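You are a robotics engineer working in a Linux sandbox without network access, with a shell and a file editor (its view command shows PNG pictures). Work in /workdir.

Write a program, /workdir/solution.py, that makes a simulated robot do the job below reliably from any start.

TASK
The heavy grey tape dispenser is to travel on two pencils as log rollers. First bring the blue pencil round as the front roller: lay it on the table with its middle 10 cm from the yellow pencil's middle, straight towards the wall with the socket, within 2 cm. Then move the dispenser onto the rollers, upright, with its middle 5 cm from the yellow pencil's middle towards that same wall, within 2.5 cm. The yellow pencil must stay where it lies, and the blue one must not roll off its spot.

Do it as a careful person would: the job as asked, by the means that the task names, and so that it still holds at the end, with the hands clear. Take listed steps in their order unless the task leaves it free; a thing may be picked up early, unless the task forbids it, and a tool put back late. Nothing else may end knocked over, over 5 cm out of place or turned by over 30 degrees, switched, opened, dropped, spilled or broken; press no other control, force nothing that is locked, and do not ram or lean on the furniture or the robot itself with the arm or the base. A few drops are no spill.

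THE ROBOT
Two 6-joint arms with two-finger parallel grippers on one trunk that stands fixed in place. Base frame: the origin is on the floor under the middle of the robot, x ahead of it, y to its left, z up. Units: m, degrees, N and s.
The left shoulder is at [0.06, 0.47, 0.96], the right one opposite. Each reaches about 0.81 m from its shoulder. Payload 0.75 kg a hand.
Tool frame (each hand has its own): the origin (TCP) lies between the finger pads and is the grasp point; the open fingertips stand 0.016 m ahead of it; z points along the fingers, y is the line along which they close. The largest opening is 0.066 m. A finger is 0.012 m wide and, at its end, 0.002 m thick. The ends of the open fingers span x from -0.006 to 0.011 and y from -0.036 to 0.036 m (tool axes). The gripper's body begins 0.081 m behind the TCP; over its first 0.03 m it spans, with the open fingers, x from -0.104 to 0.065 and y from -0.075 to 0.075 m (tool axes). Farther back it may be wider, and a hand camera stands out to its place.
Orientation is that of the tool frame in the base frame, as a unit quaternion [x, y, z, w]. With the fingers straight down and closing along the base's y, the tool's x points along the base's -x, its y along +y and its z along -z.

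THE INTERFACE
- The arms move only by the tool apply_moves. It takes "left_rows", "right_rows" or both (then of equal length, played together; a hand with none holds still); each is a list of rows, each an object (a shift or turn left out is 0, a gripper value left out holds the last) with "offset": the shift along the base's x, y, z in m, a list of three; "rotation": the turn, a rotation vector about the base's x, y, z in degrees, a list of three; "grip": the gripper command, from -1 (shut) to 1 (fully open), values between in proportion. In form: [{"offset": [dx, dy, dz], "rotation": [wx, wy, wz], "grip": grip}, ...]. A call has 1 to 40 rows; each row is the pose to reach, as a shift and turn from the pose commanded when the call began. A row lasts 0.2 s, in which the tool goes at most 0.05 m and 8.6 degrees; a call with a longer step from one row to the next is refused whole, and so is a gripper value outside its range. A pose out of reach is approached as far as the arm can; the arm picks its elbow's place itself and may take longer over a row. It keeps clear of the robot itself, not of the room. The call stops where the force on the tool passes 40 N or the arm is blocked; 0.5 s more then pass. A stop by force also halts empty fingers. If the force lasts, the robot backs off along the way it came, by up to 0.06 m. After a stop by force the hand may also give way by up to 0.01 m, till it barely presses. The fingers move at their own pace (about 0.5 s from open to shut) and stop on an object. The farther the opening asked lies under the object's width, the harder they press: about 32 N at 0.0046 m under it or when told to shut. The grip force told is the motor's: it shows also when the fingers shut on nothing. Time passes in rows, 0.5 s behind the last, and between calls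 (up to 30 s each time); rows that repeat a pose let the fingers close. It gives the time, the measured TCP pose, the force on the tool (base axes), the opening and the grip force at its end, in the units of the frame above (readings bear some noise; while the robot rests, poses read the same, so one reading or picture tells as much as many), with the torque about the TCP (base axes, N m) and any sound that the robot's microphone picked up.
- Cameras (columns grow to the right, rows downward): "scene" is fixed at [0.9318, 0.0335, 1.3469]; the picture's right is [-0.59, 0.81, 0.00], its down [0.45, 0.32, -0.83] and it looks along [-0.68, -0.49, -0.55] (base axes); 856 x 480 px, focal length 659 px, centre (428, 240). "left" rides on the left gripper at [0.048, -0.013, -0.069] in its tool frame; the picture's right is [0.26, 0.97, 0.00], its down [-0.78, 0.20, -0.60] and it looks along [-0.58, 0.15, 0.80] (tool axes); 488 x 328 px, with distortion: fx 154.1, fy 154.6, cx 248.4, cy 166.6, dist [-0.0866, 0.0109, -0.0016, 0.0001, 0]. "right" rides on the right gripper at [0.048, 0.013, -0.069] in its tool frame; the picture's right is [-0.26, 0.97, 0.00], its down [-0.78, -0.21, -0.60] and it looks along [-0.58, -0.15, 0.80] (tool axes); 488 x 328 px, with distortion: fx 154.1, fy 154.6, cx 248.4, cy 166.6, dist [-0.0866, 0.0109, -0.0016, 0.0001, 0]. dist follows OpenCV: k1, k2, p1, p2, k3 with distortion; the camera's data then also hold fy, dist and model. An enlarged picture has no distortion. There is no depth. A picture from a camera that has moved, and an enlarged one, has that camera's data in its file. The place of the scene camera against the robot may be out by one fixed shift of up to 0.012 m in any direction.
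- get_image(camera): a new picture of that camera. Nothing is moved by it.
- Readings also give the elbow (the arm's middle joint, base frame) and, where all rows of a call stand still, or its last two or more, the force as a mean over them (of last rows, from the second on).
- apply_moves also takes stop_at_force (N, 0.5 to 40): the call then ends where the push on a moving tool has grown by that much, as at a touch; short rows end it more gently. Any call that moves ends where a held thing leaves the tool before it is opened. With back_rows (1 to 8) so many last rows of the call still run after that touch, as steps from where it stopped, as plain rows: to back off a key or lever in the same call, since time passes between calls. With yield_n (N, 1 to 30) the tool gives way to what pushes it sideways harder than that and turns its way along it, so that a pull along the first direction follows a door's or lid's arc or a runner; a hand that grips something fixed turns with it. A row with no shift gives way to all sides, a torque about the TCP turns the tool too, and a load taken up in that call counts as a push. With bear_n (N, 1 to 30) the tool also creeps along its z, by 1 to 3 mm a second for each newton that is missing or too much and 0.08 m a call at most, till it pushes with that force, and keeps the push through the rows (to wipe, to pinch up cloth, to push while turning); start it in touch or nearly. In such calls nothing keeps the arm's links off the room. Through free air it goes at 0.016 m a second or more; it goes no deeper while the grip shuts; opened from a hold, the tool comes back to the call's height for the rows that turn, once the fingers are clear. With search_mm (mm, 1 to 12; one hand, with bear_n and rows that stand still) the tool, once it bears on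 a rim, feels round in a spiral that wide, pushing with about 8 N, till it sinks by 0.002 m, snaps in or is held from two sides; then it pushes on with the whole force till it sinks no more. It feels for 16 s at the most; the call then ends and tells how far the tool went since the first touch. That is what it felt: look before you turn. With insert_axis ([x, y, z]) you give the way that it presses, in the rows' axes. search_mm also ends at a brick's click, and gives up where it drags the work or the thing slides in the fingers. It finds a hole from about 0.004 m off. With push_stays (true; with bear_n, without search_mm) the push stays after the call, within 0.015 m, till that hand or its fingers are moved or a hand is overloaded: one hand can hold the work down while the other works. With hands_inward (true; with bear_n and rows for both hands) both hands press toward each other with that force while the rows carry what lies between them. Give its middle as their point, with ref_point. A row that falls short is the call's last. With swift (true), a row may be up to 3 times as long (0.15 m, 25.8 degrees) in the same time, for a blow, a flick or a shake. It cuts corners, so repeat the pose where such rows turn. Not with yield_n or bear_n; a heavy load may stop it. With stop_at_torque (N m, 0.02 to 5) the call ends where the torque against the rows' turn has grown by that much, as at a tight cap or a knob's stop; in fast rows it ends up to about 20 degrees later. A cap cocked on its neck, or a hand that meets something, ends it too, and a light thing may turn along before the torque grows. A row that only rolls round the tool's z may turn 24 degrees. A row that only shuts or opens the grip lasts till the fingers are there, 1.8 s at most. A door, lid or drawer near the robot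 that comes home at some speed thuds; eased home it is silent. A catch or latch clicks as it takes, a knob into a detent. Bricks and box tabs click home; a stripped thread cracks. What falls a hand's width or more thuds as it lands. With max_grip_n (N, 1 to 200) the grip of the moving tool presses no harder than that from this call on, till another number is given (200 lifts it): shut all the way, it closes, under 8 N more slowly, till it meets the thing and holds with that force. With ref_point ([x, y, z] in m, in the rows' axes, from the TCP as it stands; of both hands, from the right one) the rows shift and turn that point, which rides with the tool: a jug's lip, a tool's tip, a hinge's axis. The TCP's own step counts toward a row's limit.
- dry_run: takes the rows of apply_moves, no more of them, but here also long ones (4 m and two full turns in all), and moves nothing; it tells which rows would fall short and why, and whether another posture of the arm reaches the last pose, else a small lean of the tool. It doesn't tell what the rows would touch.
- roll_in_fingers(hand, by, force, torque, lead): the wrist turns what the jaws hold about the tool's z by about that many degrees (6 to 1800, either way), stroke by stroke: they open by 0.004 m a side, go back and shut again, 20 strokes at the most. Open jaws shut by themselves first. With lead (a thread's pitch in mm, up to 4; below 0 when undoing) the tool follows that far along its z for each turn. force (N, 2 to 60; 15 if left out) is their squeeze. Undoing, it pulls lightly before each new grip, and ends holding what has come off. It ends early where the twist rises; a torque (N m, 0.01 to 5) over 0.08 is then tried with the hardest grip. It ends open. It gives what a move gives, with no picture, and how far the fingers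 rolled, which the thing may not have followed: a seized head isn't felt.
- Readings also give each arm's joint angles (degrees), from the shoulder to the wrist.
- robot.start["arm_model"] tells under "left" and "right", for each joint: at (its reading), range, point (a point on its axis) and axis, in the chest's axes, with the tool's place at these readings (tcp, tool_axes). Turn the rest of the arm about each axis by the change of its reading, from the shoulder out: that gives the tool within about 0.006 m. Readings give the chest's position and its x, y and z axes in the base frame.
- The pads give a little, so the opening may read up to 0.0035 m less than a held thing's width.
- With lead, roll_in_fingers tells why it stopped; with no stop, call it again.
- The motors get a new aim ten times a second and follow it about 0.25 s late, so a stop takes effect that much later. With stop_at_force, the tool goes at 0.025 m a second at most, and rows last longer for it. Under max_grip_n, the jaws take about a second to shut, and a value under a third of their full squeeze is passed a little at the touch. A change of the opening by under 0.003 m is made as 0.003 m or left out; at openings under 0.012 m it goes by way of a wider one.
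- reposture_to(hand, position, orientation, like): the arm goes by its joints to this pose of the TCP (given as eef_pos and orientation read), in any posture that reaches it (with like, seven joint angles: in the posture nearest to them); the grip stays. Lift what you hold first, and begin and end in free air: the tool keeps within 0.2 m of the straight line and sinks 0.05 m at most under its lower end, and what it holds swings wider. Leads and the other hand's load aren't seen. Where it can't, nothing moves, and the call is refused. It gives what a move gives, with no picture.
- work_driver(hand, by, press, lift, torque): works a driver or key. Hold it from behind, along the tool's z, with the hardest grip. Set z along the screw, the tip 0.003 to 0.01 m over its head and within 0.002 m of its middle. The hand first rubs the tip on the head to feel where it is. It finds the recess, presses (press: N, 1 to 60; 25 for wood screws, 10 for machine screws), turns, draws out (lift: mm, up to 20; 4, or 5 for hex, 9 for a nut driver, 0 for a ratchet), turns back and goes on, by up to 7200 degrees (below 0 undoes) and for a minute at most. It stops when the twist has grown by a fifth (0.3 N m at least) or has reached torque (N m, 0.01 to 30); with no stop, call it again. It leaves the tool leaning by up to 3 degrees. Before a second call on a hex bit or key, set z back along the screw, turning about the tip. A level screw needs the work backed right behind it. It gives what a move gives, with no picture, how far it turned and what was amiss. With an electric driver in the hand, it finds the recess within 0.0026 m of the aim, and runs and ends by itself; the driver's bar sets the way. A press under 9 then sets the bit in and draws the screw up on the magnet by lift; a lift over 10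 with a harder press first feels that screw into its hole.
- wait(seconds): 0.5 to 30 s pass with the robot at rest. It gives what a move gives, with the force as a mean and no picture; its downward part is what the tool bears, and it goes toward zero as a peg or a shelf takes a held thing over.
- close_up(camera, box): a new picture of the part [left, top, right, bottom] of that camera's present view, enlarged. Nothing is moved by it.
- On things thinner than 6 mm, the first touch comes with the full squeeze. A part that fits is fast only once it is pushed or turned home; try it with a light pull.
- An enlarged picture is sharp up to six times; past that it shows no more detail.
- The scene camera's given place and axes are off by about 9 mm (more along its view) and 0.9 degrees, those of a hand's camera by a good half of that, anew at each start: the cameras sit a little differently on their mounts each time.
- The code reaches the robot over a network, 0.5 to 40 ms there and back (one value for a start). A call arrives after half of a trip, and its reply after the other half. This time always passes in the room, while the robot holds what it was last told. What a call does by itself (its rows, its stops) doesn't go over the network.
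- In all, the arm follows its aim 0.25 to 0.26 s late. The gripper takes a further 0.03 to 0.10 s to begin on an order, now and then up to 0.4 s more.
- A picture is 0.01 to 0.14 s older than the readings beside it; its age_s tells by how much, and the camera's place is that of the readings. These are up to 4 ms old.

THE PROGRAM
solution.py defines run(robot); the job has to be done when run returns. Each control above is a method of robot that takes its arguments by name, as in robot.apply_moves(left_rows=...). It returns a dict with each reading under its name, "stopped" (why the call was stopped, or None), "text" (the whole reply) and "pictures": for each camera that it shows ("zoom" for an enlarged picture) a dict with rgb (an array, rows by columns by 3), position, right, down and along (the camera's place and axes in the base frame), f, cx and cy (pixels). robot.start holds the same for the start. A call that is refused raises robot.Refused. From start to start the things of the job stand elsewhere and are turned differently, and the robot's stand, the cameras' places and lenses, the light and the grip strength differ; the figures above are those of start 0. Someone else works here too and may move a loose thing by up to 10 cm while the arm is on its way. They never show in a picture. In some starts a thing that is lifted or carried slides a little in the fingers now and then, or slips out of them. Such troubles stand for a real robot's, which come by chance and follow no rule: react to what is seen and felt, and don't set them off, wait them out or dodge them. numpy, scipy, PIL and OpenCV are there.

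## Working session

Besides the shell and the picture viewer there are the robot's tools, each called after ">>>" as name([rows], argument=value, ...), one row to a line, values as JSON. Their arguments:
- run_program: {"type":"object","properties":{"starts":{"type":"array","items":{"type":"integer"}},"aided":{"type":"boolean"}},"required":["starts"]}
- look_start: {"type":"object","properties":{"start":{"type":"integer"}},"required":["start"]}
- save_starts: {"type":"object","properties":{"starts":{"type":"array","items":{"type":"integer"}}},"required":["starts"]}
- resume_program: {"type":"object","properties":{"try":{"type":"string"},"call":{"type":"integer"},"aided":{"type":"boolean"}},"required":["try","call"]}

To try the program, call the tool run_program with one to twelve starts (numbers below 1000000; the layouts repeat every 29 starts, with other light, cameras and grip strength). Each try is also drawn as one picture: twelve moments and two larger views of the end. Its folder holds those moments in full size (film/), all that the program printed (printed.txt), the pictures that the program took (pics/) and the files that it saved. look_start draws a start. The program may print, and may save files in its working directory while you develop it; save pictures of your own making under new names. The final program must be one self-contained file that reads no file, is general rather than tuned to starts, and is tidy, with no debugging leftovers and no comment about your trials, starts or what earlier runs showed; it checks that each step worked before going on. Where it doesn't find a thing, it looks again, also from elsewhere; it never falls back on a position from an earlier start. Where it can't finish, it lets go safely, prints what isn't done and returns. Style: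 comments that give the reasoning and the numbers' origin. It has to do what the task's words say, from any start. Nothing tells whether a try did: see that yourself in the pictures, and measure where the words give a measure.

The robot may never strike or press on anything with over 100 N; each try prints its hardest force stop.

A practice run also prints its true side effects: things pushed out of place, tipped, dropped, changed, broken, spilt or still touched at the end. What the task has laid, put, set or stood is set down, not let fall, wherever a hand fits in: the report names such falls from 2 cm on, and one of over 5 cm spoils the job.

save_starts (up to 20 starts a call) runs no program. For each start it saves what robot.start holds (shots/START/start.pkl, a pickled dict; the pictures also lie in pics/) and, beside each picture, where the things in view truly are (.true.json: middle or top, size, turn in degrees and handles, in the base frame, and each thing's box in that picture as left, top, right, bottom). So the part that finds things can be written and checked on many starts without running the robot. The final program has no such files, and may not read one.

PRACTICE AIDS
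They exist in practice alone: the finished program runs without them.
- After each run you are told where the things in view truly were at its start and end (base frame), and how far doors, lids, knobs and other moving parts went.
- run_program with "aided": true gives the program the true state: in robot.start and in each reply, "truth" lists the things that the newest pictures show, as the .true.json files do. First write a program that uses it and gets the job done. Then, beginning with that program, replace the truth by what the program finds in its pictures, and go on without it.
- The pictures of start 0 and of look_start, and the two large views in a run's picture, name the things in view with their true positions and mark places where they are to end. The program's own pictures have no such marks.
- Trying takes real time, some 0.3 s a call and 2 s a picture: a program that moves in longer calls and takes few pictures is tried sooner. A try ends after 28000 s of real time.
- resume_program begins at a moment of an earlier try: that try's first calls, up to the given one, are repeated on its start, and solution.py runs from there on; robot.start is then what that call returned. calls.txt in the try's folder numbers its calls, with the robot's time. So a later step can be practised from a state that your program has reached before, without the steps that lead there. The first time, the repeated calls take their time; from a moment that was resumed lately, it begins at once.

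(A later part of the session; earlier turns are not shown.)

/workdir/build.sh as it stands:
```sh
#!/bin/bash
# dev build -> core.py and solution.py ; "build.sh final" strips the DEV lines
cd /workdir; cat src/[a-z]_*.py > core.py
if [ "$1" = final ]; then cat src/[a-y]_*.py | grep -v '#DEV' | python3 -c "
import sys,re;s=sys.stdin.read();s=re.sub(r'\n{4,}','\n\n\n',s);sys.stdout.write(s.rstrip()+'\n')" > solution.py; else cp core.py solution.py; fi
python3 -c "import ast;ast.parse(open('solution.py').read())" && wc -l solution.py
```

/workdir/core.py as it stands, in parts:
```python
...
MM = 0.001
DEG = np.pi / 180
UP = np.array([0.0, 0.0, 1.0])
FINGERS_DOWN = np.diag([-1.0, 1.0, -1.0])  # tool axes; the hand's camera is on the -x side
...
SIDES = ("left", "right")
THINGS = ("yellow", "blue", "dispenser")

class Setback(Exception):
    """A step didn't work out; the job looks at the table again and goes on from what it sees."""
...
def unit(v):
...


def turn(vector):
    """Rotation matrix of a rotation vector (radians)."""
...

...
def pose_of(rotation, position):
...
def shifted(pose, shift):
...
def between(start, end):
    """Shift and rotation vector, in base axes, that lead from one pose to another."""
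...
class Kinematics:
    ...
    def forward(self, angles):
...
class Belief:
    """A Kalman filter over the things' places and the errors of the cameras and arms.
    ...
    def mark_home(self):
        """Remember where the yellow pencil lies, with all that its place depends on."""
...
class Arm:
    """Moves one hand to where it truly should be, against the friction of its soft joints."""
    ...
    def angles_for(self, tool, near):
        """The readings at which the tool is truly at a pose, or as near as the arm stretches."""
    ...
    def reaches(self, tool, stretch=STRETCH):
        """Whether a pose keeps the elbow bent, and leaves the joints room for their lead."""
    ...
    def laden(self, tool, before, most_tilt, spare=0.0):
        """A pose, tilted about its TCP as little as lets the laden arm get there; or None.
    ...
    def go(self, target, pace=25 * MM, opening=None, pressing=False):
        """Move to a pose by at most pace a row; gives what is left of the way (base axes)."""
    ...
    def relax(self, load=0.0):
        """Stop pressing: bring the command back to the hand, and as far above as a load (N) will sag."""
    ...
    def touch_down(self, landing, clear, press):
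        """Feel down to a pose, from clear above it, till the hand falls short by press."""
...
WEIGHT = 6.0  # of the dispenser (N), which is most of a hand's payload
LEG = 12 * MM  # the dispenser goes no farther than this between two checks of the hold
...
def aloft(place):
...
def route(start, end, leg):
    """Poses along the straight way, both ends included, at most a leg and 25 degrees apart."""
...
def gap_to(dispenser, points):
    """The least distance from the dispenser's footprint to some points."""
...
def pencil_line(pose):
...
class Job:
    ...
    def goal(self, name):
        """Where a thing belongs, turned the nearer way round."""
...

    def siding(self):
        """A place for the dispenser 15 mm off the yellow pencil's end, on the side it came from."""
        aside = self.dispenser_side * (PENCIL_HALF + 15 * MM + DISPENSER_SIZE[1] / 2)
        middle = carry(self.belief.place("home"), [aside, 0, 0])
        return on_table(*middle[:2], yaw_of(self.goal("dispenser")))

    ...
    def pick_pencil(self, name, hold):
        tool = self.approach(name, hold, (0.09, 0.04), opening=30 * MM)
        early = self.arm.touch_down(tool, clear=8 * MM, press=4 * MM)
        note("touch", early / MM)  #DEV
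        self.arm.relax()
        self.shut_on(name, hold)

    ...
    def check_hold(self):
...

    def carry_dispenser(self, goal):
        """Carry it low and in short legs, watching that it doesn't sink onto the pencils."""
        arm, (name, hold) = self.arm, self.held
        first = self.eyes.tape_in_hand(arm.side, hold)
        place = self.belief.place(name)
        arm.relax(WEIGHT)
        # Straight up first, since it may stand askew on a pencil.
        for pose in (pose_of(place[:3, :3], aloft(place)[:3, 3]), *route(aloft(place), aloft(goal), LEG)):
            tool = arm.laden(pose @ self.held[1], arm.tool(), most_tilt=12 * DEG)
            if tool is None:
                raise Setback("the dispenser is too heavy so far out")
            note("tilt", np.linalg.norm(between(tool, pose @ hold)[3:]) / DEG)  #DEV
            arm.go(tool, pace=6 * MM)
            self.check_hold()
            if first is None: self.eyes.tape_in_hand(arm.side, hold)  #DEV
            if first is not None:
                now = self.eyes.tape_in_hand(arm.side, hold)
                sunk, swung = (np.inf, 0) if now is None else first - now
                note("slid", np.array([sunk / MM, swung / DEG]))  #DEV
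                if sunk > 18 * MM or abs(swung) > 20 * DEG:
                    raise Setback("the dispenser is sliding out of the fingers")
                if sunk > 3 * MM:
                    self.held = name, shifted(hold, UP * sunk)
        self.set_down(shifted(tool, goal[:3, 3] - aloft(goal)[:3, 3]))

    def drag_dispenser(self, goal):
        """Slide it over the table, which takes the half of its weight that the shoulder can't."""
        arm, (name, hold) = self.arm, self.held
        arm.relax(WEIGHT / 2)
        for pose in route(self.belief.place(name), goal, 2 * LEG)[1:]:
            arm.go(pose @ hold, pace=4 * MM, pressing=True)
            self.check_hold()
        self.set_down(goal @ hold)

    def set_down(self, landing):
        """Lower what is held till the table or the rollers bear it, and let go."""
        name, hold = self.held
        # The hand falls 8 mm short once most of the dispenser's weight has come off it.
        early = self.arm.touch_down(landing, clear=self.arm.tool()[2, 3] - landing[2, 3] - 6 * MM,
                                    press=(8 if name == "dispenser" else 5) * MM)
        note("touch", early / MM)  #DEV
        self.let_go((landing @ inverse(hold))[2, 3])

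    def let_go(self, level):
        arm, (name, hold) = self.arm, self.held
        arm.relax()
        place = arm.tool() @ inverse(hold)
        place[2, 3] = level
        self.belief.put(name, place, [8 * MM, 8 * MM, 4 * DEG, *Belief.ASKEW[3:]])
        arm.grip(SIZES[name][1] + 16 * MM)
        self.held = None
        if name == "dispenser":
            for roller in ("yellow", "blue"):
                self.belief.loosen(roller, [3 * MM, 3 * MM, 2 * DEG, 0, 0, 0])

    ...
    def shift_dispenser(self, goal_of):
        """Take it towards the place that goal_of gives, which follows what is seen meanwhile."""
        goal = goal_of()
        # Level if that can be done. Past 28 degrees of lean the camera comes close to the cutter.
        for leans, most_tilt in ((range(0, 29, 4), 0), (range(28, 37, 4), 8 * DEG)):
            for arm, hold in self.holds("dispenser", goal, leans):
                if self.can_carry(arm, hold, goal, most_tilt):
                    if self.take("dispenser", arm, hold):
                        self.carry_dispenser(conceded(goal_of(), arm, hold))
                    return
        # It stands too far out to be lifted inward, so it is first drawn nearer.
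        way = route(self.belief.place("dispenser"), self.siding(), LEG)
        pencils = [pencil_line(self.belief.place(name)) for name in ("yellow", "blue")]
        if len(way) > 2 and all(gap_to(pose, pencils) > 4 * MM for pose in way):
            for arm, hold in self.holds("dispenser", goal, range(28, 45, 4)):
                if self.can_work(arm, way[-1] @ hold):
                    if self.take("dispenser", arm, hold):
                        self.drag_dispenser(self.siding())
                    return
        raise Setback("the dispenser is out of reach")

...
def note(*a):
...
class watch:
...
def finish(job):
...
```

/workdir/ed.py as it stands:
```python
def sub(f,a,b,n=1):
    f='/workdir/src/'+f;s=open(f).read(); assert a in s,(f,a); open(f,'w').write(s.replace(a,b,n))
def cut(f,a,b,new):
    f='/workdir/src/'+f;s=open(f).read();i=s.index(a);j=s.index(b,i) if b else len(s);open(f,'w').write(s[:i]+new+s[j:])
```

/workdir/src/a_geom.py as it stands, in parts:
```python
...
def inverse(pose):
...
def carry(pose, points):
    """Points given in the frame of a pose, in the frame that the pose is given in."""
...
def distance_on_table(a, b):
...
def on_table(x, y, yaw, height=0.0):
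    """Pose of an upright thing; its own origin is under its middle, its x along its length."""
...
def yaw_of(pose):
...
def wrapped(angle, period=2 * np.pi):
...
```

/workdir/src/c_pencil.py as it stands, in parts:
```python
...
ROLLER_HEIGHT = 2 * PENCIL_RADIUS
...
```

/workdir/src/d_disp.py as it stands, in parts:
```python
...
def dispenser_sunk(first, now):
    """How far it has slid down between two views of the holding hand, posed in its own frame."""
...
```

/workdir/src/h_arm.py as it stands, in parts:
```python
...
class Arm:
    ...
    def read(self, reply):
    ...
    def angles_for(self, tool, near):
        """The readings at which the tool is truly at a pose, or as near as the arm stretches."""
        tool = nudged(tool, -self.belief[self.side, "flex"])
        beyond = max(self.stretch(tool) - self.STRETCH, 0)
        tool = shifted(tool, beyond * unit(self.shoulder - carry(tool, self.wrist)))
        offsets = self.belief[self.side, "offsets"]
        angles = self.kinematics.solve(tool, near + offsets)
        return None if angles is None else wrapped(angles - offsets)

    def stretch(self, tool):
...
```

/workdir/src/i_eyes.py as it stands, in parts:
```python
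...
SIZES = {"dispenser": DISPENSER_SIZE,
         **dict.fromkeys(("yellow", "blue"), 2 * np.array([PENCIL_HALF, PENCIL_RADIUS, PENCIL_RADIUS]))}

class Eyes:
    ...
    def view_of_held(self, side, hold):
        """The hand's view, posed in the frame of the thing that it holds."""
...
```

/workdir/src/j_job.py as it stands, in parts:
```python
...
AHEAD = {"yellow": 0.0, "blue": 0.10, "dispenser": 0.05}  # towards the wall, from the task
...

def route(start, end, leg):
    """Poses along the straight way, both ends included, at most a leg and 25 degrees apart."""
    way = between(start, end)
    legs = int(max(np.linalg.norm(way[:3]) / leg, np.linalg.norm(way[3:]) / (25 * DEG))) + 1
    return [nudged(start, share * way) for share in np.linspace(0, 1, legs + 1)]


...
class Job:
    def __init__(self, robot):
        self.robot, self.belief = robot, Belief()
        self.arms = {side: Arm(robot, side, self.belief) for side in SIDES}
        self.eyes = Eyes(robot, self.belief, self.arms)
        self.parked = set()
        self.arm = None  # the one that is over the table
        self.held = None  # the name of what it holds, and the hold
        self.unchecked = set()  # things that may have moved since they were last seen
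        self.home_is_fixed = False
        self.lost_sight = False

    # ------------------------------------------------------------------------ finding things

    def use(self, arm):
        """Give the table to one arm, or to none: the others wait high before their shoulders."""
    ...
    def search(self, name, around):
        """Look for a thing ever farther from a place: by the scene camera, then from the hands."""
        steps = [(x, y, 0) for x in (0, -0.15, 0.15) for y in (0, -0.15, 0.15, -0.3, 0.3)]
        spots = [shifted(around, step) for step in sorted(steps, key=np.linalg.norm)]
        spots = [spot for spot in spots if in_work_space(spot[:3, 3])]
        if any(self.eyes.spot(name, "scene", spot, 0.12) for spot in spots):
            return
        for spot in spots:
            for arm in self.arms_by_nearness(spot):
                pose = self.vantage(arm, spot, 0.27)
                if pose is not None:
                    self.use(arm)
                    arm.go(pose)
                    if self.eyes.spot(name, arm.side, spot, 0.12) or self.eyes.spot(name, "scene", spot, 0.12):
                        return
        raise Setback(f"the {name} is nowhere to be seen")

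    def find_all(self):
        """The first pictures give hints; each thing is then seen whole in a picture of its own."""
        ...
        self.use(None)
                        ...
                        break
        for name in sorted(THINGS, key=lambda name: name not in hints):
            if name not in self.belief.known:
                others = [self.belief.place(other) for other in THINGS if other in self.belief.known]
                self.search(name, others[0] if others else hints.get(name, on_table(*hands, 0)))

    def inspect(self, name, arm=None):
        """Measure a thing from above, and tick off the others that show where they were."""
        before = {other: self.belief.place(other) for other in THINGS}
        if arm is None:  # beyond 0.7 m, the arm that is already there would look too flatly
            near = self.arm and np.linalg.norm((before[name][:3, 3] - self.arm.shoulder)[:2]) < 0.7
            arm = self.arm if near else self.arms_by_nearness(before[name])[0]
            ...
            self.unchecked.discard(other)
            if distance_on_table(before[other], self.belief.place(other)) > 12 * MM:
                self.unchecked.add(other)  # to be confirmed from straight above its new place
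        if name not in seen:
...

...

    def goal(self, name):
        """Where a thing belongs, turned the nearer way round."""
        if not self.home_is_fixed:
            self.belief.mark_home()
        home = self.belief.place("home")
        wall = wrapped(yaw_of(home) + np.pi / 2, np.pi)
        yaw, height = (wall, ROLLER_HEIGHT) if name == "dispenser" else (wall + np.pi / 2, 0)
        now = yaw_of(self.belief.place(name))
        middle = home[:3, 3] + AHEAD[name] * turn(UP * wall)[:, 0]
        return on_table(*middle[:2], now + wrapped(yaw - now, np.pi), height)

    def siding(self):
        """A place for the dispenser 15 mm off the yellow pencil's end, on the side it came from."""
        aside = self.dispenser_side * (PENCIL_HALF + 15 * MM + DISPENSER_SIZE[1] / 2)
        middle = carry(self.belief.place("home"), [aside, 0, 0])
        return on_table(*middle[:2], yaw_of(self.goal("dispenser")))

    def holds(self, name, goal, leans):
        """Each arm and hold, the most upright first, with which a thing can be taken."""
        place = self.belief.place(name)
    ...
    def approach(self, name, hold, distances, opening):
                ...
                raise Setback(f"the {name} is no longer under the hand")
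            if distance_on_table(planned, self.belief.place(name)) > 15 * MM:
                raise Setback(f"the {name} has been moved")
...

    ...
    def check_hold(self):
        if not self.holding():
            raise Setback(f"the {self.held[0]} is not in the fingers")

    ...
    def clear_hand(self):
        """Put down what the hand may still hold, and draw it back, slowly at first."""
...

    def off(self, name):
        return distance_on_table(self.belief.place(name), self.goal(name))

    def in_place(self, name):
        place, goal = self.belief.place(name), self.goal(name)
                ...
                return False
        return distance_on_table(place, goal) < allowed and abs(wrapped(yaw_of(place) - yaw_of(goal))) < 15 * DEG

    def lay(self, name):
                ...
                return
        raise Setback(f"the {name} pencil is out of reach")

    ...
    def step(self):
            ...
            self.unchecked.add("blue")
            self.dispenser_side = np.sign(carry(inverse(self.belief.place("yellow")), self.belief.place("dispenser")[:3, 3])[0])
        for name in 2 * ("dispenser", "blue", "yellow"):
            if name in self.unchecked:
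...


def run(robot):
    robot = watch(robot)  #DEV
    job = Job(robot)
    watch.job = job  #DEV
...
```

```bash
cd /workdir && python3 - <<'E'
from ed import *
sub('j_job.py','''        early = self.arm.touch_down(tool, clear=8 * MM, press=4 * MM)
        note("touch", early / MM)  #DEV
''','''        self.arm.touch_down(tool, clear=12 * MM, press=4 * MM)
''')
cut('j_job.py','    def carry_dispenser','    def drag_dispenser','''    def carry_dispenser(self, goal):
        """Carry it low and in short legs, making up for any slide before it drags the pencils."""
        arm, (name, hold) = self.arm, self.held
        first = self.eyes.view_of_held(arm.side, hold)
        place = self.belief.place(name)
        arm.relax(WEIGHT)
        # Straight up first, since it may stand askew on a pencil.
        legs = [pose_of(place[:3, :3], aloft(place)[:3, 3]), *route(aloft(place), aloft(goal), LEG)]
        made_up = 0.0
        while legs:
            tool = arm.laden(legs[0] @ self.held[1], arm.tool(), most_tilt=12 * DEG)
            if tool is None:
                raise Setback("the dispenser is too heavy so far out")
            note("tilt", np.linalg.norm(between(tool, legs[0] @ hold)[3:]) / DEG)  #DEV
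            arm.go(tool, pace=6 * MM)
            self.check_hold()
            sunk = dispenser_sunk(first, self.eyes.view_of_held(arm.side, hold))
            note("slid", np.array([sunk / MM, 0]))  #DEV
            if sunk < made_up + 3 * MM:
                legs.pop(0)
                continue
            made_up, self.held = sunk, (name, shifted(hold, UP * sunk))
            # A hold by the last third of the overlap is renewed, but only where the table is bare.
            if sunk > 20 * MM and gap_to(legs[0], self.pencil_lines()) > 4 * MM:
                raise Setback("the dispenser is sliding out of the fingers")
        self.set_down(shifted(tool, goal[:3, 3] - aloft(goal)[:3, 3]))

''')
cut('j_job.py','        # The hand falls 8 mm short','        self.let_go((landing','''        # The hand falls 8 mm behind once most of the dispenser's weight has come off it.
        self.arm.touch_down(landing, clear=min(self.arm.tool()[2, 3] - landing[2, 3] - 6 * MM, 14 * MM),
                            press=(8 if name == "dispenser" else 5) * MM)
''')
sub('j_job.py','''        pencils = [pencil_line(self.belief.place(name)) for name in ("yellow", "blue")]
        if len(way) > 2 and all(gap_to(pose, pencils) > 4 * MM for pose in way):''','''        if len(way) > 2 and all(gap_to(pose, self.pencil_lines()) > 4 * MM for pose in way):''')
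sub('j_job.py','''    def siding(self):''','''    def pencil_lines(self):
        return [pencil_line(self.belief.place(name)) for name in PENCILS]

    def siding(self):''')
sub('a_geom.py','''THINGS = ("yellow", "blue", "dispenser")''','''PENCILS = ("yellow", "blue")
THINGS = (*PENCILS, "dispenser")''')
sub('j_job.py','for roller in ("yellow", "blue")','for roller in PENCILS',5)
sub('i_eyes.py','dict.fromkeys(("yellow", "blue"),','dict.fromkeys(PENCILS,')
E
./build.sh; cat > t_ik.py <<'E'
import pickle
from core import *
class R: start=pickle.load(open('shots/0/start.pkl','rb'))
a=Arm(R,'right',Belief());K=a.kinematics;rng=np.random.default_rng(0)
def rp():
    while 1:
        p=np.array([rng.uniform(.25,.7),rng.uniform(-.8,.1),rng.uniform(.8,1.05)]);o=unit((p-a.shoulder)*[1,1,0])
        T=pose_of(turn(np.cross(o,UP)*rng.uniform(0,40)*DEG)@turn(UP*np.arctan2(o[1],o[0]))@FINGERS_DOWN,p)
        if a.reaches(T):
            q=a.angles_for(T,a.angles);q[5]=rng.uniform(-170,170)*DEG;return q
bad=0
for i in range(600):
    q0,q1=rp(),rp();q=a.angles_for(K.forward(q1),q0)
    if q is None or np.abs(q-q1).max()>.01: bad+=1;print((q0/DEG).round(),(q1/DEG).round(),None if q is None else (q/DEG).round()) if bad<6 else 0
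print(bad)
E
python3 t_ik.py
```

```text
1382 solution.py
[  7.  13. 120.  -0.  13.  49.] [-37.   6. 145.   0.  -7. -33.] [ -37.    6.  145. -180.    7.  147.]
[-54.  13. 115.   0.  46. 100.] [ -5.   3. 165.   0. -25. -61.] [  -5.    3.  165. -180.   25.  119.]
[-48.  20. 129.   0.  -9. -87.] [ 48. -13. 130.   0.  48.  79.] [  48.  -13.  130.  180.  -48. -101.]
[70. 42. 64.  0. 56. 15.] [-22.   8. 145.   0.  -6. 161.] [ -22.    8.  145. -180.    6.  -19.]
[55. 11. 80.  0. 87. 96.] [ -5.   5. 159.   0. -23.  21.] [  -5.    5.  159. -180.   23. -159.]
11
```

```bash
cd /workdir && python3 - <<'E'
from ed import *
sub('h_arm.py','''        return None if angles is None else wrapped(angles - offsets)
''','''        if angles is None:
            return None
        if np.cos(angles[3]) < 0:  # the same pose with the wrist the right way up
            angles = angles * [1, 1, 1, 1, -1, 1] + [0, 0, 0, np.pi, 0, np.pi]
        return wrapped(angles - offsets)
''')
cut('j_job.py','    def goal(self','    def pencil_lines','''    def goal(self, name):
        """Where a thing belongs.

        The yellow pencil is a roller for the way to the wall, so that way runs square to it,
        away from the robot. Its home is where it lay before the dispenser could disturb it.
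        """
        if not self.home_is_fixed:
            self.belief.mark_home()
        home = self.belief.place("home")
        wall = wrapped(yaw_of(home) + np.pi / 2, np.pi)
        now = yaw_of(self.belief.place(name))
        # Only the yellow pencil has a right way round; it gets there by quarter turns at most.
        swing = {"yellow": np.clip(wrapped(yaw_of(home) - now), -np.pi / 2, np.pi / 2),
                 "blue": wrapped(yaw_of(home) - now, np.pi),
                 "dispenser": wrapped(wall - now, np.pi)}[name]
        middle = home[:3, 3] + AHEAD[name] * turn(UP * wall)[:, 0]
        return on_table(*middle[:2], now + swing, ROLLER_HEIGHT if name == "dispenser" else 0)

''')
cut('j_job.py','        for name in sorted(THINGS, key=lambda name: name not in hints)','    def inspect','''        for name in sorted(THINGS, key=lambda name: name not in hints):
            if name not in self.belief.known:
                # The things lie together, so a hint far from those already found is a wrong one.
                around = hints.get(name, on_table(*hands, 0))
                found = [self.belief.place(other) for other in THINGS if other in self.belief.known]
                if found and (name not in hints or distance_on_table(around, found[0]) > 0.3):
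                    around = found[0]
                self.search(name, around)

''')
sub('j_job.py','''            if distance_on_table(before[other], self.belief.place(other)) > 12 * MM:
''','''            if not alike(before[other], self.belief.place(other), 12 * MM):
''')
sub('j_job.py','''            if distance_on_table(planned, self.belief.place(name)) > 15 * MM:''','''            if not alike(planned, self.belief.place(name), 15 * MM):''')
sub('j_job.py','''        return distance_on_table(place, goal) < allowed and abs(wrapped(yaw_of(place) - yaw_of(goal))) < 15 * DEG''','''        return alike(place, goal, allowed)''')
sub('j_job.py','''def route(start''','''def alike(a, b, distance):
    """Whether two places lie within a distance of each other, and are turned about the same."""
    return distance_on_table(a, b) < distance and abs(wrapped(yaw_of(a) - yaw_of(b))) < 15 * DEG


def route(start''')
sub('j_job.py','''        self.lost_sight = False

    # ----''','''        self.dispenser_side = 1.0  # off which end of the yellow pencil it stood at first
        self.lost_sight = False

    # ----''')
sub('j_job.py','''    def off(self, name):
        return distance_on_table(self.belief.place(name), self.goal(name))

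''','''    def off(self, name): return distance_on_table(self.belief.place(name), self.goal(name))  #DEV
''')
sub('j_job.py','''            self.dispenser_side = np.sign(carry(inverse(self.belief.place("yellow")), self.belief.place("dispenser")[:3, 3])[0])
''','''            beside = inverse(self.belief.place("yellow")) @ self.belief.place("dispenser")
            self.dispenser_side = np.sign(beside[0, 3])
''')
cut('j_job.py','\n\ndef run(robot)',None,'''
    def stand_clear(self):
        self.clear_hand()
        self.use(None)
        return True

    def report(self):
        for name in THINGS:
            if name not in self.belief.known:
                print(f"Not done: the {LABELS[name]} wasn't found.")
            elif "yellow" in self.belief.known and (name in self.unchecked or not self.in_place(name)):
                print(f"Not done: the {LABELS[name]} isn't seen to be in its place.")


def persist(robot, action, rounds):
    """Repeat an action till it tells that it is through."""
    for _ in range(rounds):
        try:
            if action():
                return True
        except (Setback, robot.Refused) as trouble:
            print("Setback:", trouble)
            note("SETBACK", trouble)  #DEV
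    return False


def run(robot):
    robot = watch(robot)  #DEV
    job = Job(robot)
    watch.job = job  #DEV
    # Three rounds do the job; each slip or moved thing costs up to three more.
    done = persist(robot, job.step, rounds=40)
    if not persist(robot, job.stand_clear, rounds=4):
        print("Not done: the hands may not be clear of the table.")
    if done:
        print("Done: the dispenser stands on both pencils.")
    else:
        job.report()
    finish(job)  #DEV


''')
sub('a_geom.py','''THINGS = (*PENCILS, "dispenser")''','''THINGS = (*PENCILS, "dispenser")
LABELS = {"yellow": "yellow pencil", "blue": "blue pencil", "dispenser": "dispenser"}''')
s=open('src/j_job.py').read()
s=s.replace('the {name} pencil','the {LABELS[name]}').replace('the {name} ','the {LABELS[name]} ').replace('{self.held[0]}','{LABELS[self.held[0]]}')
open('src/j_job.py','w').write(s)
E
./build.sh
(python3 mock.py 0 &  python3 mock.py 5 slip:dispenser:0.1:0.05 & python3 mock.py 9 move:blue:0.03:0.06 & wait) 2>&1 | cut -c1-200
```

```text
1423 solution.py
MOCK ['move', 'blue', '0.03', '0.06']
Done: the dispenser stands on both pencils.
calls 131 t 106.0 off [0.6, 2.1, 3.5]
MOCK end ['9', 'move:blue:0.03:0.06'] [0.0, 2.0, 3.8]
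Done: the dispenser stands on both pencils.
calls 178 t 146.2 off [1.3, 4.7, 1.5]
MOCK end ['0'] [0.0, 4.1, 1.5]
MOCK fall dispenser 0.03
MOCK ['slip', 'dispenser', '0.1', '0.05']
Setback: the left arm stopped: the held thing left the tool
Done: the dispenser stands on both pencils.
calls 276 t 228.5 off [1.0, 2.2, 2.7]
MOCK end ['5', 'slip:dispenser:0.1:0.05'] [0.9, 1.7, 2.7]
```

```bash
cd /workdir && python3 - <<'E'
from ed import *
cut('j_job.py','def persist','def run(robot)','''def persist(robot, action, rounds):
    """Repeat an action till it tells that it is through, or meets one trouble over and over."""
    troubles = []
    for _ in range(rounds):
        try:
            if action():
                return True
            troubles = []
        except (Setback, robot.Refused) as trouble:
            print("Setback:", trouble)
            note("SETBACK", trouble)  #DEV
            troubles.append(str(trouble))
            if troubles.count(troubles[-1]) >= 10:
                break
    return False


''')
E
./build.sh; python3 mock.py 13
```

```text
1428 solution.py
Done: the dispenser stands on both pencils.
calls 151 t 119.9 off [0.4, 3.5, 2.7]
MOCK end ['13'] [0.0, 2.9, 3.1]
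```

>>> run_program(starts=[5,22,6,8,10,11,12,13,15,16], aided=true)

```text
start 5: the program ran to its end; ended at 181 s after 191 calls; force stops 0; side effects: none; picture: runs/016_start5/film.png
truly, at the start (base frame, m): pencil middle [0.478, -0.151, 0.764], turned -90.0 degrees; table front strip top [0.375, -0.22, 0.76], turned -90.0 degrees; tape dispenser middle [0.349, 0.167, 0.796], turned 0.0 degrees; pencil middle [0.38, -0.051, 0.764], turned -90.0 degrees; water brush middle [0.564, -0.169, 0.772], turned 147.0 degrees; brush head middle [0.62, -0.128, 0.772], turned 151.0 degrees; pen cap middle [0.596, -0.05, 0.771], turned -103.0 degrees; blue card middle [0.585, 0.135, 0.76], its own corners [[0.526, 0.172, 0.76], [0.531, 0.09, 0.76], [0.644, 0.098, 0.76], [0.639, 0.18, 0.76]], 100% lying open; blank white card middle [0.567, -0.416, 0.765], its own corners [[0.525, -0.472, 0.765], [0.607, -0.473, 0.765], [0.609, -0.36, 0.765], [0.527, -0.359, 0.765]], 100% lying open; gift box lid middle [0.585, 0.28, 0.788], turned -94.0 degrees; flamingo card middle [0.669, -0.148, 0.765], its own corners [[0.607, -0.115, 0.765], [0.618, -0.197, 0.765], [0.73, -0.181, 0.765], [0.719, -0.1, 0.765]], 100% lying open; melon brush pen middle [0.649, -0.064, 0.77], turned -103.0 degrees; gift box middle [0.585, 0.28, 0.776], turned -94.0 degrees; rosehip brush pen middle [0.659, -0.053, 0.77], turned 74.0 degrees; glass craft mat middle [0.7, -0.221, 0.762], turned -90.0 degrees; lagoon brush pen middle [0.656, -0.013, 0.77], turned 72.0 degrees
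truly, at the end (base frame, m): pencil middle [0.482, -0.051, 0.764], turned -90.0 degrees; table front strip top [0.375, -0.22, 0.76], turned -90.0 degrees; tape dispenser middle [0.428, -0.051, 0.803], turned -1.0 degrees; pencil middle [0.381, -0.058, 0.764], turned -90.0 degrees; tumbler middle [0.59, 0.42, 0.806], turned -90.0 degrees; blank white card middle [0.567, -0.416, 0.765], its own corners [[0.525, -0.472, 0.765], [0.607, -0.473, 0.765], [0.609, -0.36, 0.765], [0.527, -0.359, 0.765]], 100% lying open; sponge middle [0.58, -0.575, 0.776]; gift box middle [0.585, 0.28, 0.776], turned -94.0 degrees
Setback: the left arm stopped: stopped in row 3 (left hand): the held thing left the tool; the commanded pose is now the measured one
Setback: the dispenser is too heavy so far out
Done: the dispenser stands on both pencils.
calls 191 t 180.7 off [5.8, 3.9, 2.0]

start 22: the program ran to its end; ended at 132 s after 126 calls; force stops 0; side effects: none; picture: runs/016_start22/film.png
truly, at the start (base frame, m): pencil middle [0.398, -0.133, 0.764], turned -90.0 degrees; table front strip top [0.325, -0.12, 0.76], turned -90.0 degrees; tape dispenser middle [0.384, 0.159, 0.796], turned 0.0 degrees; pencil middle [0.327, 0.024, 0.764], turned -90.0 degrees; water brush middle [0.514, -0.069, 0.772], turned 147.0 degrees; brush head middle [0.57, -0.028, 0.772], turned 151.0 degrees; blank white card middle [0.517, -0.316, 0.765], its own corners [[0.475, -0.372, 0.765], [0.557, -0.373, 0.765], [0.559, -0.26, 0.765], [0.477, -0.259, 0.765]], 100% lying open; pen cap middle [0.536, 0.096, 0.771], turned -105.0 degrees; blue card middle [0.535, 0.235, 0.76], its own corners [[0.476, 0.272, 0.76], [0.481, 0.19, 0.76], [0.594, 0.198, 0.76], [0.589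, 0.28, 0.76]], 100% lying open; flamingo card middle [0.619, -0.048, 0.765], its own corners [[0.557, -0.015, 0.765], [0.568, -0.097, 0.765], [0.68, -0.081, 0.765], [0.669, 0.0, 0.765]], 100% lying open; terry cloth middle [0.644, -0.218, 0.772], its own corners [[0.656, -0.123, 0.768], [0.629, -0.269, 0.768], [0.631, -0.352, 0.772], [0.604, -0.141, 0.781]], 52% lying open; glass craft mat middle [0.65, -0.121, 0.762], turned -90.0 degrees; gift box lid middle [0.535, 0.38, 0.788], turned -94.0 degrees; harbour brush pen middle [0.589, 0.08, 0.77], turned -105.0 degrees; gift box middle [0.535, 0.38, 0.776], turned -94.0 degrees; lagoon brush pen middle [0.606, 0.087, 0.77], turned 72.0 degrees
truly, at the end (base frame, m): pencil middle [0.424, 0.025, 0.764], turned -90.0 degrees; table front strip top [0.325, -0.12, 0.76], turned -90.0 degrees; tape dispenser middle [0.378, 0.023, 0.803], turned 0.0 degrees; pencil middle [0.328, 0.024, 0.764], turned -90.0 degrees; tumbler middle [0.54, 0.52, 0.806], turned -90.0 degrees; gift box lid middle [0.535, 0.38, 0.788], turned -94.0 degrees; sponge middle [0.53, -0.475, 0.776]; gift box middle [0.535, 0.38, 0.776], turned -94.0 degrees; blank white card middle [0.517, -0.316, 0.765], its own corners [[0.475, -0.372, 0.765], [0.557, -0.373, 0.765], [0.559, -0.26, 0.765], [0.477, -0.259, 0.765]], 100% lying open
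Done: the dispenser stands on both pencils.
calls 126 t 132.0 off [0.6, 3.3, 0.6]

start 6: the program ran to its end; ended at 146 s after 145 calls; force stops 0; side effects: none; picture: runs/016_start6/film.png
truly, at the start (base frame, m): pencil middle [0.401, -0.209, 0.764], turned -90.0 degrees; table front strip top [0.325, -0.17, 0.76], turned -90.0 degrees; tape dispenser middle [0.366, 0.213, 0.796], turned 0.0 degrees; pencil middle [0.326, -0.005, 0.764], turned -90.0 degrees; blue card middle [0.535, 0.185, 0.76], its own corners [[0.476, 0.222, 0.76], [0.481, 0.14, 0.76], [0.594, 0.148, 0.76], [0.589, 0.23, 0.76]], 100% lying open; water brush middle [0.514, -0.119, 0.772], turned 147.0 degrees; pen cap middle [0.536, 0.046, 0.771], turned -105.0 degrees; pen cap middle [0.553, 0.054, 0.771], turned 72.0 degrees; pen cap middle [0.56, 0.025, 0.771], turned -95.0 degrees; pen cap middle [0.546, 0.0, 0.771], turned -103.0 degrees; pen cap middle [0.556, 0.011, 0.771], turned 74.0 degrees; gift box lid middle [0.535, 0.33, 0.788], turned -94.0 degrees; brush head middle [0.57, -0.078, 0.772], turned 151.0 degrees; blank white card middle [0.517, -0.366, 0.765], its own corners [[0.475, -0.422, 0.765], [0.557, -0.423, 0.765], [0.559, -0.31, 0.765], [0.477, -0.309, 0.765]], 100% lying open; gift box middle [0.535, 0.33, 0.776], turned -94.0 degrees; harbour brush pen middle [0.588, 0.03, 0.77], turned -105.0 degrees
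truly, at the end (base frame, m): pencil middle [0.424, -0.002, 0.764], turned -91.0 degrees; table front strip top [0.325, -0.17, 0.76], turned -90.0 degrees; tape dispenser middle [0.376, -0.007, 0.803], turned 1.0 degrees; pencil middle [0.327, -0.006, 0.764], turned -90.0 degrees; sponge middle [0.53, -0.525, 0.776]; blank white card middle [0.517, -0.366, 0.765], its own corners [[0.475, -0.422, 0.765], [0.557, -0.423, 0.765], [0.559, -0.31, 0.765], [0.477, -0.309, 0.765]], 100% lying open; gift box lid middle [0.535, 0.33, 0.788], turned -94.0 degrees; gift box middle [0.535, 0.33, 0.776], turned -94.0 degrees
Done: the dispenser stands on both pencils.
calls 145 t 145.5 off [0.3, 3.8, 1.7]

start 8: the program ran to its end; ended at 130 s after 131 calls; force stops 0; side effects: none; picture: runs/016_start8/film.png
truly, at the start (base frame, m): pencil middle [0.393, -0.201, 0.764], turned -90.0 degrees; table front strip top [0.325, -0.17, 0.76], turned -90.0 degrees; tape dispenser middle [0.387, 0.115, 0.796], turned 0.0 degrees; pencil middle [0.295, -0.014, 0.764], turned -90.0 degrees; water brush middle [0.514, -0.119, 0.772], turned 147.0 degrees; blue card middle [0.535, 0.185, 0.76], its own corners [[0.476, 0.222, 0.76], [0.481, 0.14, 0.76], [0.594, 0.148, 0.76], [0.589, 0.23, 0.76]], 100% lying open; pen cap middle [0.536, 0.046, 0.771], turned -105.0 degrees; brush head middle [0.57, -0.078, 0.772], turned 151.0 degrees; gift box lid middle [0.535, 0.33, 0.788], turned -94.0 degrees; gift box middle [0.535, 0.33, 0.776], turned -94.0 degrees; harbour brush pen middle [0.588, 0.03, 0.77], turned -105.0 degrees; blank white card middle [0.517, -0.366, 0.765], its own corners [[0.475, -0.422, 0.765], [0.557, -0.423, 0.765], [0.559, -0.31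, 0.765], [0.477, -0.309, 0.765]], 100% lying open; flamingo card middle [0.619, -0.098, 0.765], its own corners [[0.557, -0.065, 0.765], [0.568, -0.147, 0.765], [0.68, -0.131, 0.765], [0.669, -0.05, 0.765]], 100% lying open; glass craft mat middle [0.65, -0.171, 0.762], turned -90.0 degrees; terry cloth middle [0.644, -0.268, 0.772], its own corners [[0.656, -0.173, 0.768], [0.629, -0.319, 0.768], [0.631, -0.402, 0.772], [0.604, -0.191, 0.781]], 52% lying open; rubber stamp middle [0.655, 0.26, 0.772], turned -96.0 degrees
truly, at the end (base frame, m): pencil middle [0.396, -0.015, 0.764], turned -90.0 degrees; table front strip top [0.325, -0.17, 0.76], turned -90.0 degrees; tape dispenser middle [0.349, -0.012, 0.803], turned 0.0 degrees; pencil middle [0.295, -0.014, 0.764], turned -90.0 degrees; tumbler middle [0.54, 0.47, 0.806], turned -90.0 degrees; sponge middle [0.53, -0.525, 0.776]; gift box lid middle [0.535, 0.33, 0.788], turned -94.0 degrees; blank white card middle [0.517, -0.366, 0.765], its own corners [[0.475, -0.422, 0.765], [0.557, -0.423, 0.765], [0.559, -0.31, 0.765], [0.477, -0.309, 0.765]], 100% lying open; gift box middle [0.535, 0.33, 0.776], turned -94.0 degrees; measuring jug middle [0.67, 0.58, 0.832], turned 10.0 degrees
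Done: the dispenser stands on both pencils.
calls 131 t 130.5 off [0.1, 1.4, 2.8]

start 10: the program ran to its end; ended at 225 s after 222 calls; force stops 0; side effects: none; picture: runs/016_start10/film.png
truly, at the start (base frame, m): pencil middle [0.453, -0.214, 0.764], turned -90.0 degrees; table front strip top [0.375, -0.22, 0.76], turned -90.0 degrees; tape dispenser middle [0.327, 0.157, 0.796], turned 0.0 degrees; pencil middle [0.375, -0.05, 0.764], turned -90.0 degrees; water brush middle [0.564, -0.169, 0.772], turned 147.0 degrees; brush head middle [0.62, -0.128, 0.772], turned 151.0 degrees; blue card middle [0.585, 0.135, 0.76], its own corners [[0.526, 0.172, 0.76], [0.531, 0.09, 0.76], [0.644, 0.098, 0.76], [0.639, 0.18, 0.76]], 100% lying open; gift box lid middle [0.585, 0.28, 0.788], turned -94.0 degrees; pen cap middle [0.596, -0.05, 0.771], turned -103.0 degrees; pen cap middle [0.586, -0.004, 0.771], turned -105.0 degrees; pen cap middle [0.603, 0.004, 0.771], turned 72.0 degrees; pen cap middle [0.606, -0.039, 0.771], turned 74.0 degrees; gift box middle [0.585, 0.28, 0.776], turned -94.0 degrees; blank white card middle [0.567, -0.416, 0.765], its own corners [[0.525, -0.472, 0.765], [0.607, -0.473, 0.765], [0.609, -0.36, 0.765], [0.527, -0.359, 0.765]], 100% lying open; pen cap middle [0.61, -0.025, 0.771], turned -95.0 degrees; flamingo card middle [0.669, -0.148, 0.765], its own corners [[0.607, -0.115, 0.765], [0.618, -0.197, 0.765], [0.73, -0.181, 0.765], [0.719, -0.1, 0.765]], 100% lying open
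truly, at the end (base frame, m): pencil middle [0.473, -0.054, 0.764], turned -90.0 degrees; table front strip top [0.375, -0.22, 0.76], turned -90.0 degrees; tape dispenser middle [0.427, -0.05, 0.803], turned -2.0 degrees; pencil middle [0.377, -0.051, 0.764], turned -90.0 degrees; tumbler middle [0.59, 0.42, 0.806], turned -90.0 degrees; blank white card middle [0.567, -0.416, 0.765], its own corners [[0.525, -0.472, 0.765], [0.607, -0.473, 0.765], [0.609, -0.36, 0.765], [0.527, -0.359, 0.765]], 100% lying open; sponge middle [0.58, -0.575, 0.776]; gift box lid middle [0.585, 0.28, 0.788], turned -94.0 degrees
Setback: the dispenser has been moved
Setback: the left arm stopped: stopped in row 7 (left hand): the held thing left the tool; the commanded pose is now the measured one
Done: the dispenser stands on both pencils.
calls 222 t 224.9 off [0.9, 4.1, 2.9]

start 11: the program ran to its end; ended at 151 s after 166 calls; force stops 0; side effects: none; picture: runs/016_start11/film.png
truly, at the start (base frame, m): pencil middle [0.406, -0.164, 0.764], turned -90.0 degrees; table front strip top [0.325, -0.17, 0.76], turned -90.0 degrees; tape dispenser middle [0.378, 0.112, 0.796], turned 0.0 degrees; pencil middle [0.317, -0.027, 0.764], turned -90.0 degrees; blue card middle [0.535, 0.185, 0.76], its own corners [[0.476, 0.222, 0.76], [0.481, 0.14, 0.76], [0.594, 0.148, 0.76], [0.589, 0.23, 0.76]], 100% lying open; pen cap middle [0.553, 0.054, 0.771], turned 72.0 degrees; water brush middle [0.514, -0.119, 0.772], turned 147.0 degrees; gift box lid middle [0.535, 0.33, 0.788], turned -94.0 degrees; gift box middle [0.535, 0.33, 0.776], turned -94.0 degrees; harbour brush pen middle [0.588, 0.03, 0.77], turned -105.0 degrees; lagoon brush pen middle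 [0.606, 0.037, 0.77], turned 72.0 degrees; brush head middle [0.57, -0.078, 0.772], turned 151.0 degrees; foxglove brush pen middle [0.613, 0.01, 0.77], turned -95.0 degrees; melon brush pen middle [0.599, -0.014, 0.77], turned -103.0 degrees; rosehip brush pen middle [0.609, -0.003, 0.77], turned 74.0 degrees; blank white card middle [0.517, -0.366, 0.765], its own corners [[0.475, -0.422, 0.765], [0.557, -0.423, 0.765], [0.559, -0.31, 0.765], [0.477, -0.309, 0.765]], 100% lying open
truly, at the end (base frame, m): pencil middle [0.419, -0.027, 0.764], turned -90.0 degrees; table front strip top [0.325, -0.17, 0.76], turned -90.0 degrees; tape dispenser middle [0.368, -0.026, 0.803], turned 0.0 degrees; pencil middle [0.317, -0.028, 0.764], turned -90.0 degrees; tumbler middle [0.54, 0.47, 0.806], turned -90.0 degrees; sponge middle [0.53, -0.525, 0.776]; blank white card middle [0.517, -0.366, 0.765], its own corners [[0.475, -0.422, 0.765], [0.557, -0.423, 0.765], [0.559, -0.31, 0.765], [0.477, -0.309, 0.765]], 100% lying open; gift box lid middle [0.535, 0.33, 0.788], turned -94.0 degrees; gift box middle [0.535, 0.33, 0.776], turned -94.0 degrees; measuring jug middle [0.67, 0.58, 0.832], turned 10.0 degrees
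Setback: the dispenser has been moved
Done: the dispenser stands on both pencils.
calls 166 t 151.3 off [1.0, 1.9, 2.1]

start 12: the program ran to its end; ended at 133 s after 130 calls; force stops 0; side effects: none; picture: runs/016_start12/film.png
truly, at the start (base frame, m): pencil middle [0.43, -0.058, 0.764], turned -90.0 degrees; table front strip top [0.325, -0.12, 0.76], turned -90.0 degrees; tape dispenser middle [0.373, 0.167, 0.796], turned 0.0 degrees; pencil middle [0.33, 0.03, 0.764], turned -90.0 degrees; water brush middle [0.514, -0.069, 0.772], turned 147.0 degrees; brush head middle [0.57, -0.028, 0.772], turned 151.0 degrees; pen cap middle [0.546, 0.05, 0.771], turned -103.0 degrees; pen cap middle [0.556, 0.061, 0.771], turned 74.0 degrees; flamingo card middle [0.619, -0.048, 0.765], its own corners [[0.557, -0.015, 0.765], [0.568, -0.097, 0.765], [0.68, -0.081, 0.765], [0.669, 0.0, 0.765]], 100% lying open; pen cap middle [0.536, 0.096, 0.771], turned -105.0 degrees; pen cap middle [0.56, 0.075, 0.771], turned -95.0 degrees; blue card middle [0.535, 0.235, 0.76], its own corners [[0.476, 0.272, 0.76], [0.481, 0.19, 0.76], [0.594, 0.198, 0.76], [0.589, 0.28, 0.76]], 100% lying open; pen cap middle [0.553, 0.104, 0.771], turned 72.0 degrees; melon brush pen middle [0.599, 0.036, 0.77], turned -103.0 degrees; glass craft mat middle [0.65, -0.121, 0.762], turned -90.0 degrees; rosehip brush pen middle [0.609, 0.047, 0.77], turned 74.0 degrees
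truly, at the end (base frame, m): pencil middle [0.427, 0.031, 0.764], turned -89.0 degrees; table front strip top [0.325, -0.12, 0.76], turned -90.0 degrees; tape dispenser middle [0.384, 0.028, 0.803], turned 0.0 degrees; pencil middle [0.331, 0.029, 0.764], turned -90.0 degrees; tumbler middle [0.54, 0.52, 0.806], turned -90.0 degrees; gift box lid middle [0.535, 0.38, 0.788], turned -94.0 degrees; sponge middle [0.53, -0.475, 0.776]; gift box middle [0.535, 0.38, 0.776], turned -94.0 degrees; blank white card middle [0.517, -0.316, 0.765], its own corners [[0.475, -0.372, 0.765], [0.557, -0.373, 0.765], [0.559, -0.26, 0.765], [0.477, -0.259, 0.765]], 100% lying open
Done: the dispenser stands on both pencils.
calls 130 t 133.0 off [0.8, 4.0, 2.5]

start 13: the program ran to its end; ended at 156 s after 166 calls; force stops 0; side effects: none; picture: runs/016_start13/film.png
truly, at the start (base frame, m): pencil middle [0.401, -0.14, 0.764], turned -90.0 degrees; table front strip top [0.325, -0.12, 0.76], turned -90.0 degrees; tape dispenser middle [0.376, 0.157, 0.796], turned 0.0 degrees; pencil middle [0.33, 0.03, 0.764], turned -90.0 degrees; water brush middle [0.514, -0.069, 0.772], turned 147.0 degrees; blue card middle [0.535, 0.235, 0.76], its own corners [[0.476, 0.272, 0.76], [0.481, 0.19, 0.76], [0.594, 0.198, 0.76], [0.589, 0.28, 0.76]], 100% lying open; blank white card middle [0.517, -0.316, 0.765], its own corners [[0.475, -0.372, 0.765], [0.557, -0.373, 0.765], [0.559, -0.26, 0.765], [0.477, -0.259, 0.765]], 100% lying open; gift box lid middle [0.535, 0.38, 0.788], turned -94.0 degrees; brush head middle [0.57, -0.028, 0.772], turned 151.0 degrees; gift box middle [0.535, 0.38, 0.776], turned -94.0 degrees; terry cloth middle [0.644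, -0.218, 0.772], its own corners [[0.656, -0.123, 0.768], [0.629, -0.269, 0.768], [0.631, -0.352, 0.772], [0.604, -0.141, 0.781]], 52% lying open; flamingo card middle [0.619, -0.048, 0.765], its own corners [[0.557, -0.015, 0.765], [0.568, -0.097, 0.765], [0.68, -0.081, 0.765], [0.669, 0.0, 0.765]], 100% lying open; pen cap middle [0.546, 0.05, 0.771], turned -103.0 degrees; glass craft mat middle [0.65, -0.121, 0.762], turned -90.0 degrees; rubber stamp middle [0.655, 0.31, 0.772], turned -96.0 degrees; melon brush pen middle [0.599, 0.036, 0.77], turned -103.0 degrees
truly, at the end (base frame, m): pencil middle [0.426, 0.031, 0.764], turned -91.0 degrees; table front strip top [0.325, -0.12, 0.76], turned -90.0 degrees; tape dispenser middle [0.383, 0.03, 0.803], turned 0.0 degrees; pencil middle [0.331, 0.029, 0.764], turned -90.0 degrees; tumbler middle [0.54, 0.52, 0.806], turned -90.0 degrees; gift box lid middle [0.535, 0.38, 0.788], turned -94.0 degrees; sponge middle [0.53, -0.475, 0.776]; gift box middle [0.535, 0.38, 0.776], turned -94.0 degrees; blank white card middle [0.517, -0.316, 0.765], its own corners [[0.475, -0.372, 0.765], [0.557, -0.373, 0.765], [0.559, -0.26, 0.765], [0.477, -0.259, 0.765]], 100% lying open
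Setback: the dispenser is no longer under the hand
Done: the dispenser stands on both pencils.
calls 166 t 156.3 off [1.0, 4.1, 3.0]

start 15: the program ran to its end; ended at 127 s after 126 calls; force stops 0; side effects: none; picture: runs/016_start15/film.png
truly, at the start (base frame, m): pencil middle [0.409, -0.186, 0.764], turned -90.0 degrees; table front strip top [0.325, -0.17, 0.76], turned -90.0 degrees; tape dispenser middle [0.338, 0.16, 0.796], turned 0.0 degrees; pencil middle [0.321, 0.001, 0.764], turned -90.0 degrees; water brush middle [0.514, -0.119, 0.772], turned 147.0 degrees; blank white card middle [0.517, -0.366, 0.765], its own corners [[0.475, -0.422, 0.765], [0.557, -0.423, 0.765], [0.559, -0.31, 0.765], [0.477, -0.309, 0.765]], 100% lying open; pen cap middle [0.536, 0.046, 0.771], turned -105.0 degrees; pen cap middle [0.553, 0.054, 0.771], turned 72.0 degrees; flamingo card middle [0.619, -0.098, 0.765], its own corners [[0.557, -0.065, 0.765], [0.568, -0.147, 0.765], [0.68, -0.131, 0.765], [0.669, -0.05, 0.765]], 100% lying open; blue card middle [0.535, 0.185, 0.76], its own corners [[0.476, 0.222, 0.76], [0.481, 0.14, 0.76], [0.594, 0.148, 0.76], [0.589, 0.23, 0.76]], 100% lying open; terry cloth middle [0.644, -0.268, 0.772], its own corners [[0.656, -0.173, 0.768], [0.629, -0.319, 0.768], [0.631, -0.402, 0.772], [0.604, -0.191, 0.781]], 52% lying open; glass craft mat middle [0.65, -0.171, 0.762], turned -90.0 degrees; rosehip brush pen middle [0.609, -0.003, 0.77], turned 74.0 degrees; harbour brush pen middle [0.588, 0.03, 0.77], turned -105.0 degrees; foxglove brush pen middle [0.613, 0.01, 0.77], turned -95.0 degrees; lagoon brush pen middle [0.606, 0.037, 0.77], turned 72.0 degrees
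truly, at the end (base frame, m): pencil middle [0.423, -0.009, 0.764], turned -90.0 degrees; table front strip top [0.325, -0.17, 0.76], turned -90.0 degrees; tape dispenser middle [0.374, 0.004, 0.803], turned 0.0 degrees; pencil middle [0.322, -0.009, 0.764], turned -89.0 degrees; tumbler middle [0.54, 0.47, 0.806], turned -90.0 degrees; sponge middle [0.53, -0.525, 0.776]; gift box lid middle [0.535, 0.33, 0.788], turned -94.0 degrees; blank white card middle [0.517, -0.366, 0.765], its own corners [[0.475, -0.422, 0.765], [0.557, -0.423, 0.765], [0.559, -0.31, 0.765], [0.477, -0.309, 0.765]], 100% lying open; gift box middle [0.535, 0.33, 0.776], turned -94.0 degrees; measuring jug middle [0.67, 0.58, 0.832], turned 10.0 degrees
Done: the dispenser stands on both pencils.
calls 126 t 127.3 off [2.1, 2.9, 11.0]

start 16: the program ran to its end; ended at 187 s after 201 calls; force stops 0; side effects: none; picture: runs/016_start16/film.png
truly, at the start (base frame, m): pencil middle [0.423, -0.175, 0.764], turned -90.0 degrees; table front strip top [0.325, -0.17, 0.76], turned -90.0 degrees; tape dispenser middle [0.381, 0.11, 0.796], turned 0.0 degrees; pencil middle [0.33, -0.02, 0.764], turned -90.0 degrees; water brush middle [0.514, -0.119, 0.772], turned 147.0 degrees; blank white card middle [0.517, -0.366, 0.765], its own corners [[0.475, -0.422, 0.765], [0.557, -0.423, 0.765], [0.559, -0.31, 0.765], [0.477, -0.309, 0.765]], 100% lying open; pen cap middle [0.536, 0.046, 0.771], turned -105.0 degrees; pen cap middle [0.553, 0.054, 0.771], turned 72.0 degrees; blue card middle [0.535, 0.185, 0.76], its own corners [[0.476, 0.222, 0.76], [0.481, 0.14, 0.76], [0.594, 0.148, 0.76], [0.589, 0.23, 0.76]], 100% lying open; pen cap middle [0.546, 0.0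, 0.771], turned -103.0 degrees; pen cap middle [0.56, 0.025, 0.771], turned -95.0 degrees; pen cap middle [0.556, 0.011, 0.771], turned 74.0 degrees; terry cloth middle [0.644, -0.268, 0.772], its own corners [[0.656, -0.173, 0.768], [0.629, -0.319, 0.768], [0.631, -0.402, 0.772], [0.604, -0.191, 0.781]], 52% lying open; harbour brush pen middle [0.588, 0.03, 0.77], turned -105.0 degrees; glass craft mat middle [0.65, -0.171, 0.762], turned -90.0 degrees; lagoon brush pen middle [0.606, 0.038, 0.77], turned 72.0 degrees
truly, at the end (base frame, m): pencil middle [0.431, -0.024, 0.764], turned -90.0 degrees; table front strip top [0.325, -0.17, 0.76], turned -90.0 degrees; tape dispenser middle [0.377, -0.021, 0.803], turned -1.0 degrees; pencil middle [0.331, -0.021, 0.764], turned -90.0 degrees; tumbler middle [0.54, 0.47, 0.806], turned -90.0 degrees; sponge middle [0.53, -0.525, 0.776]; gift box lid middle [0.535, 0.33, 0.788], turned -94.0 degrees; blank white card middle [0.517, -0.366, 0.765], its own corners [[0.475, -0.422, 0.765], [0.557, -0.423, 0.765], [0.559, -0.31, 0.765], [0.477, -0.309, 0.765]], 100% lying open; gift box middle [0.535, 0.33, 0.776], turned -94.0 degrees; measuring jug middle [0.67, 0.58, 0.832], turned 10.0 degrees
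Setback: the dispenser has been moved
Done: the dispenser stands on both pencils.
calls 201 t 187.1 off [1.2, 3.4, 5.0]
```

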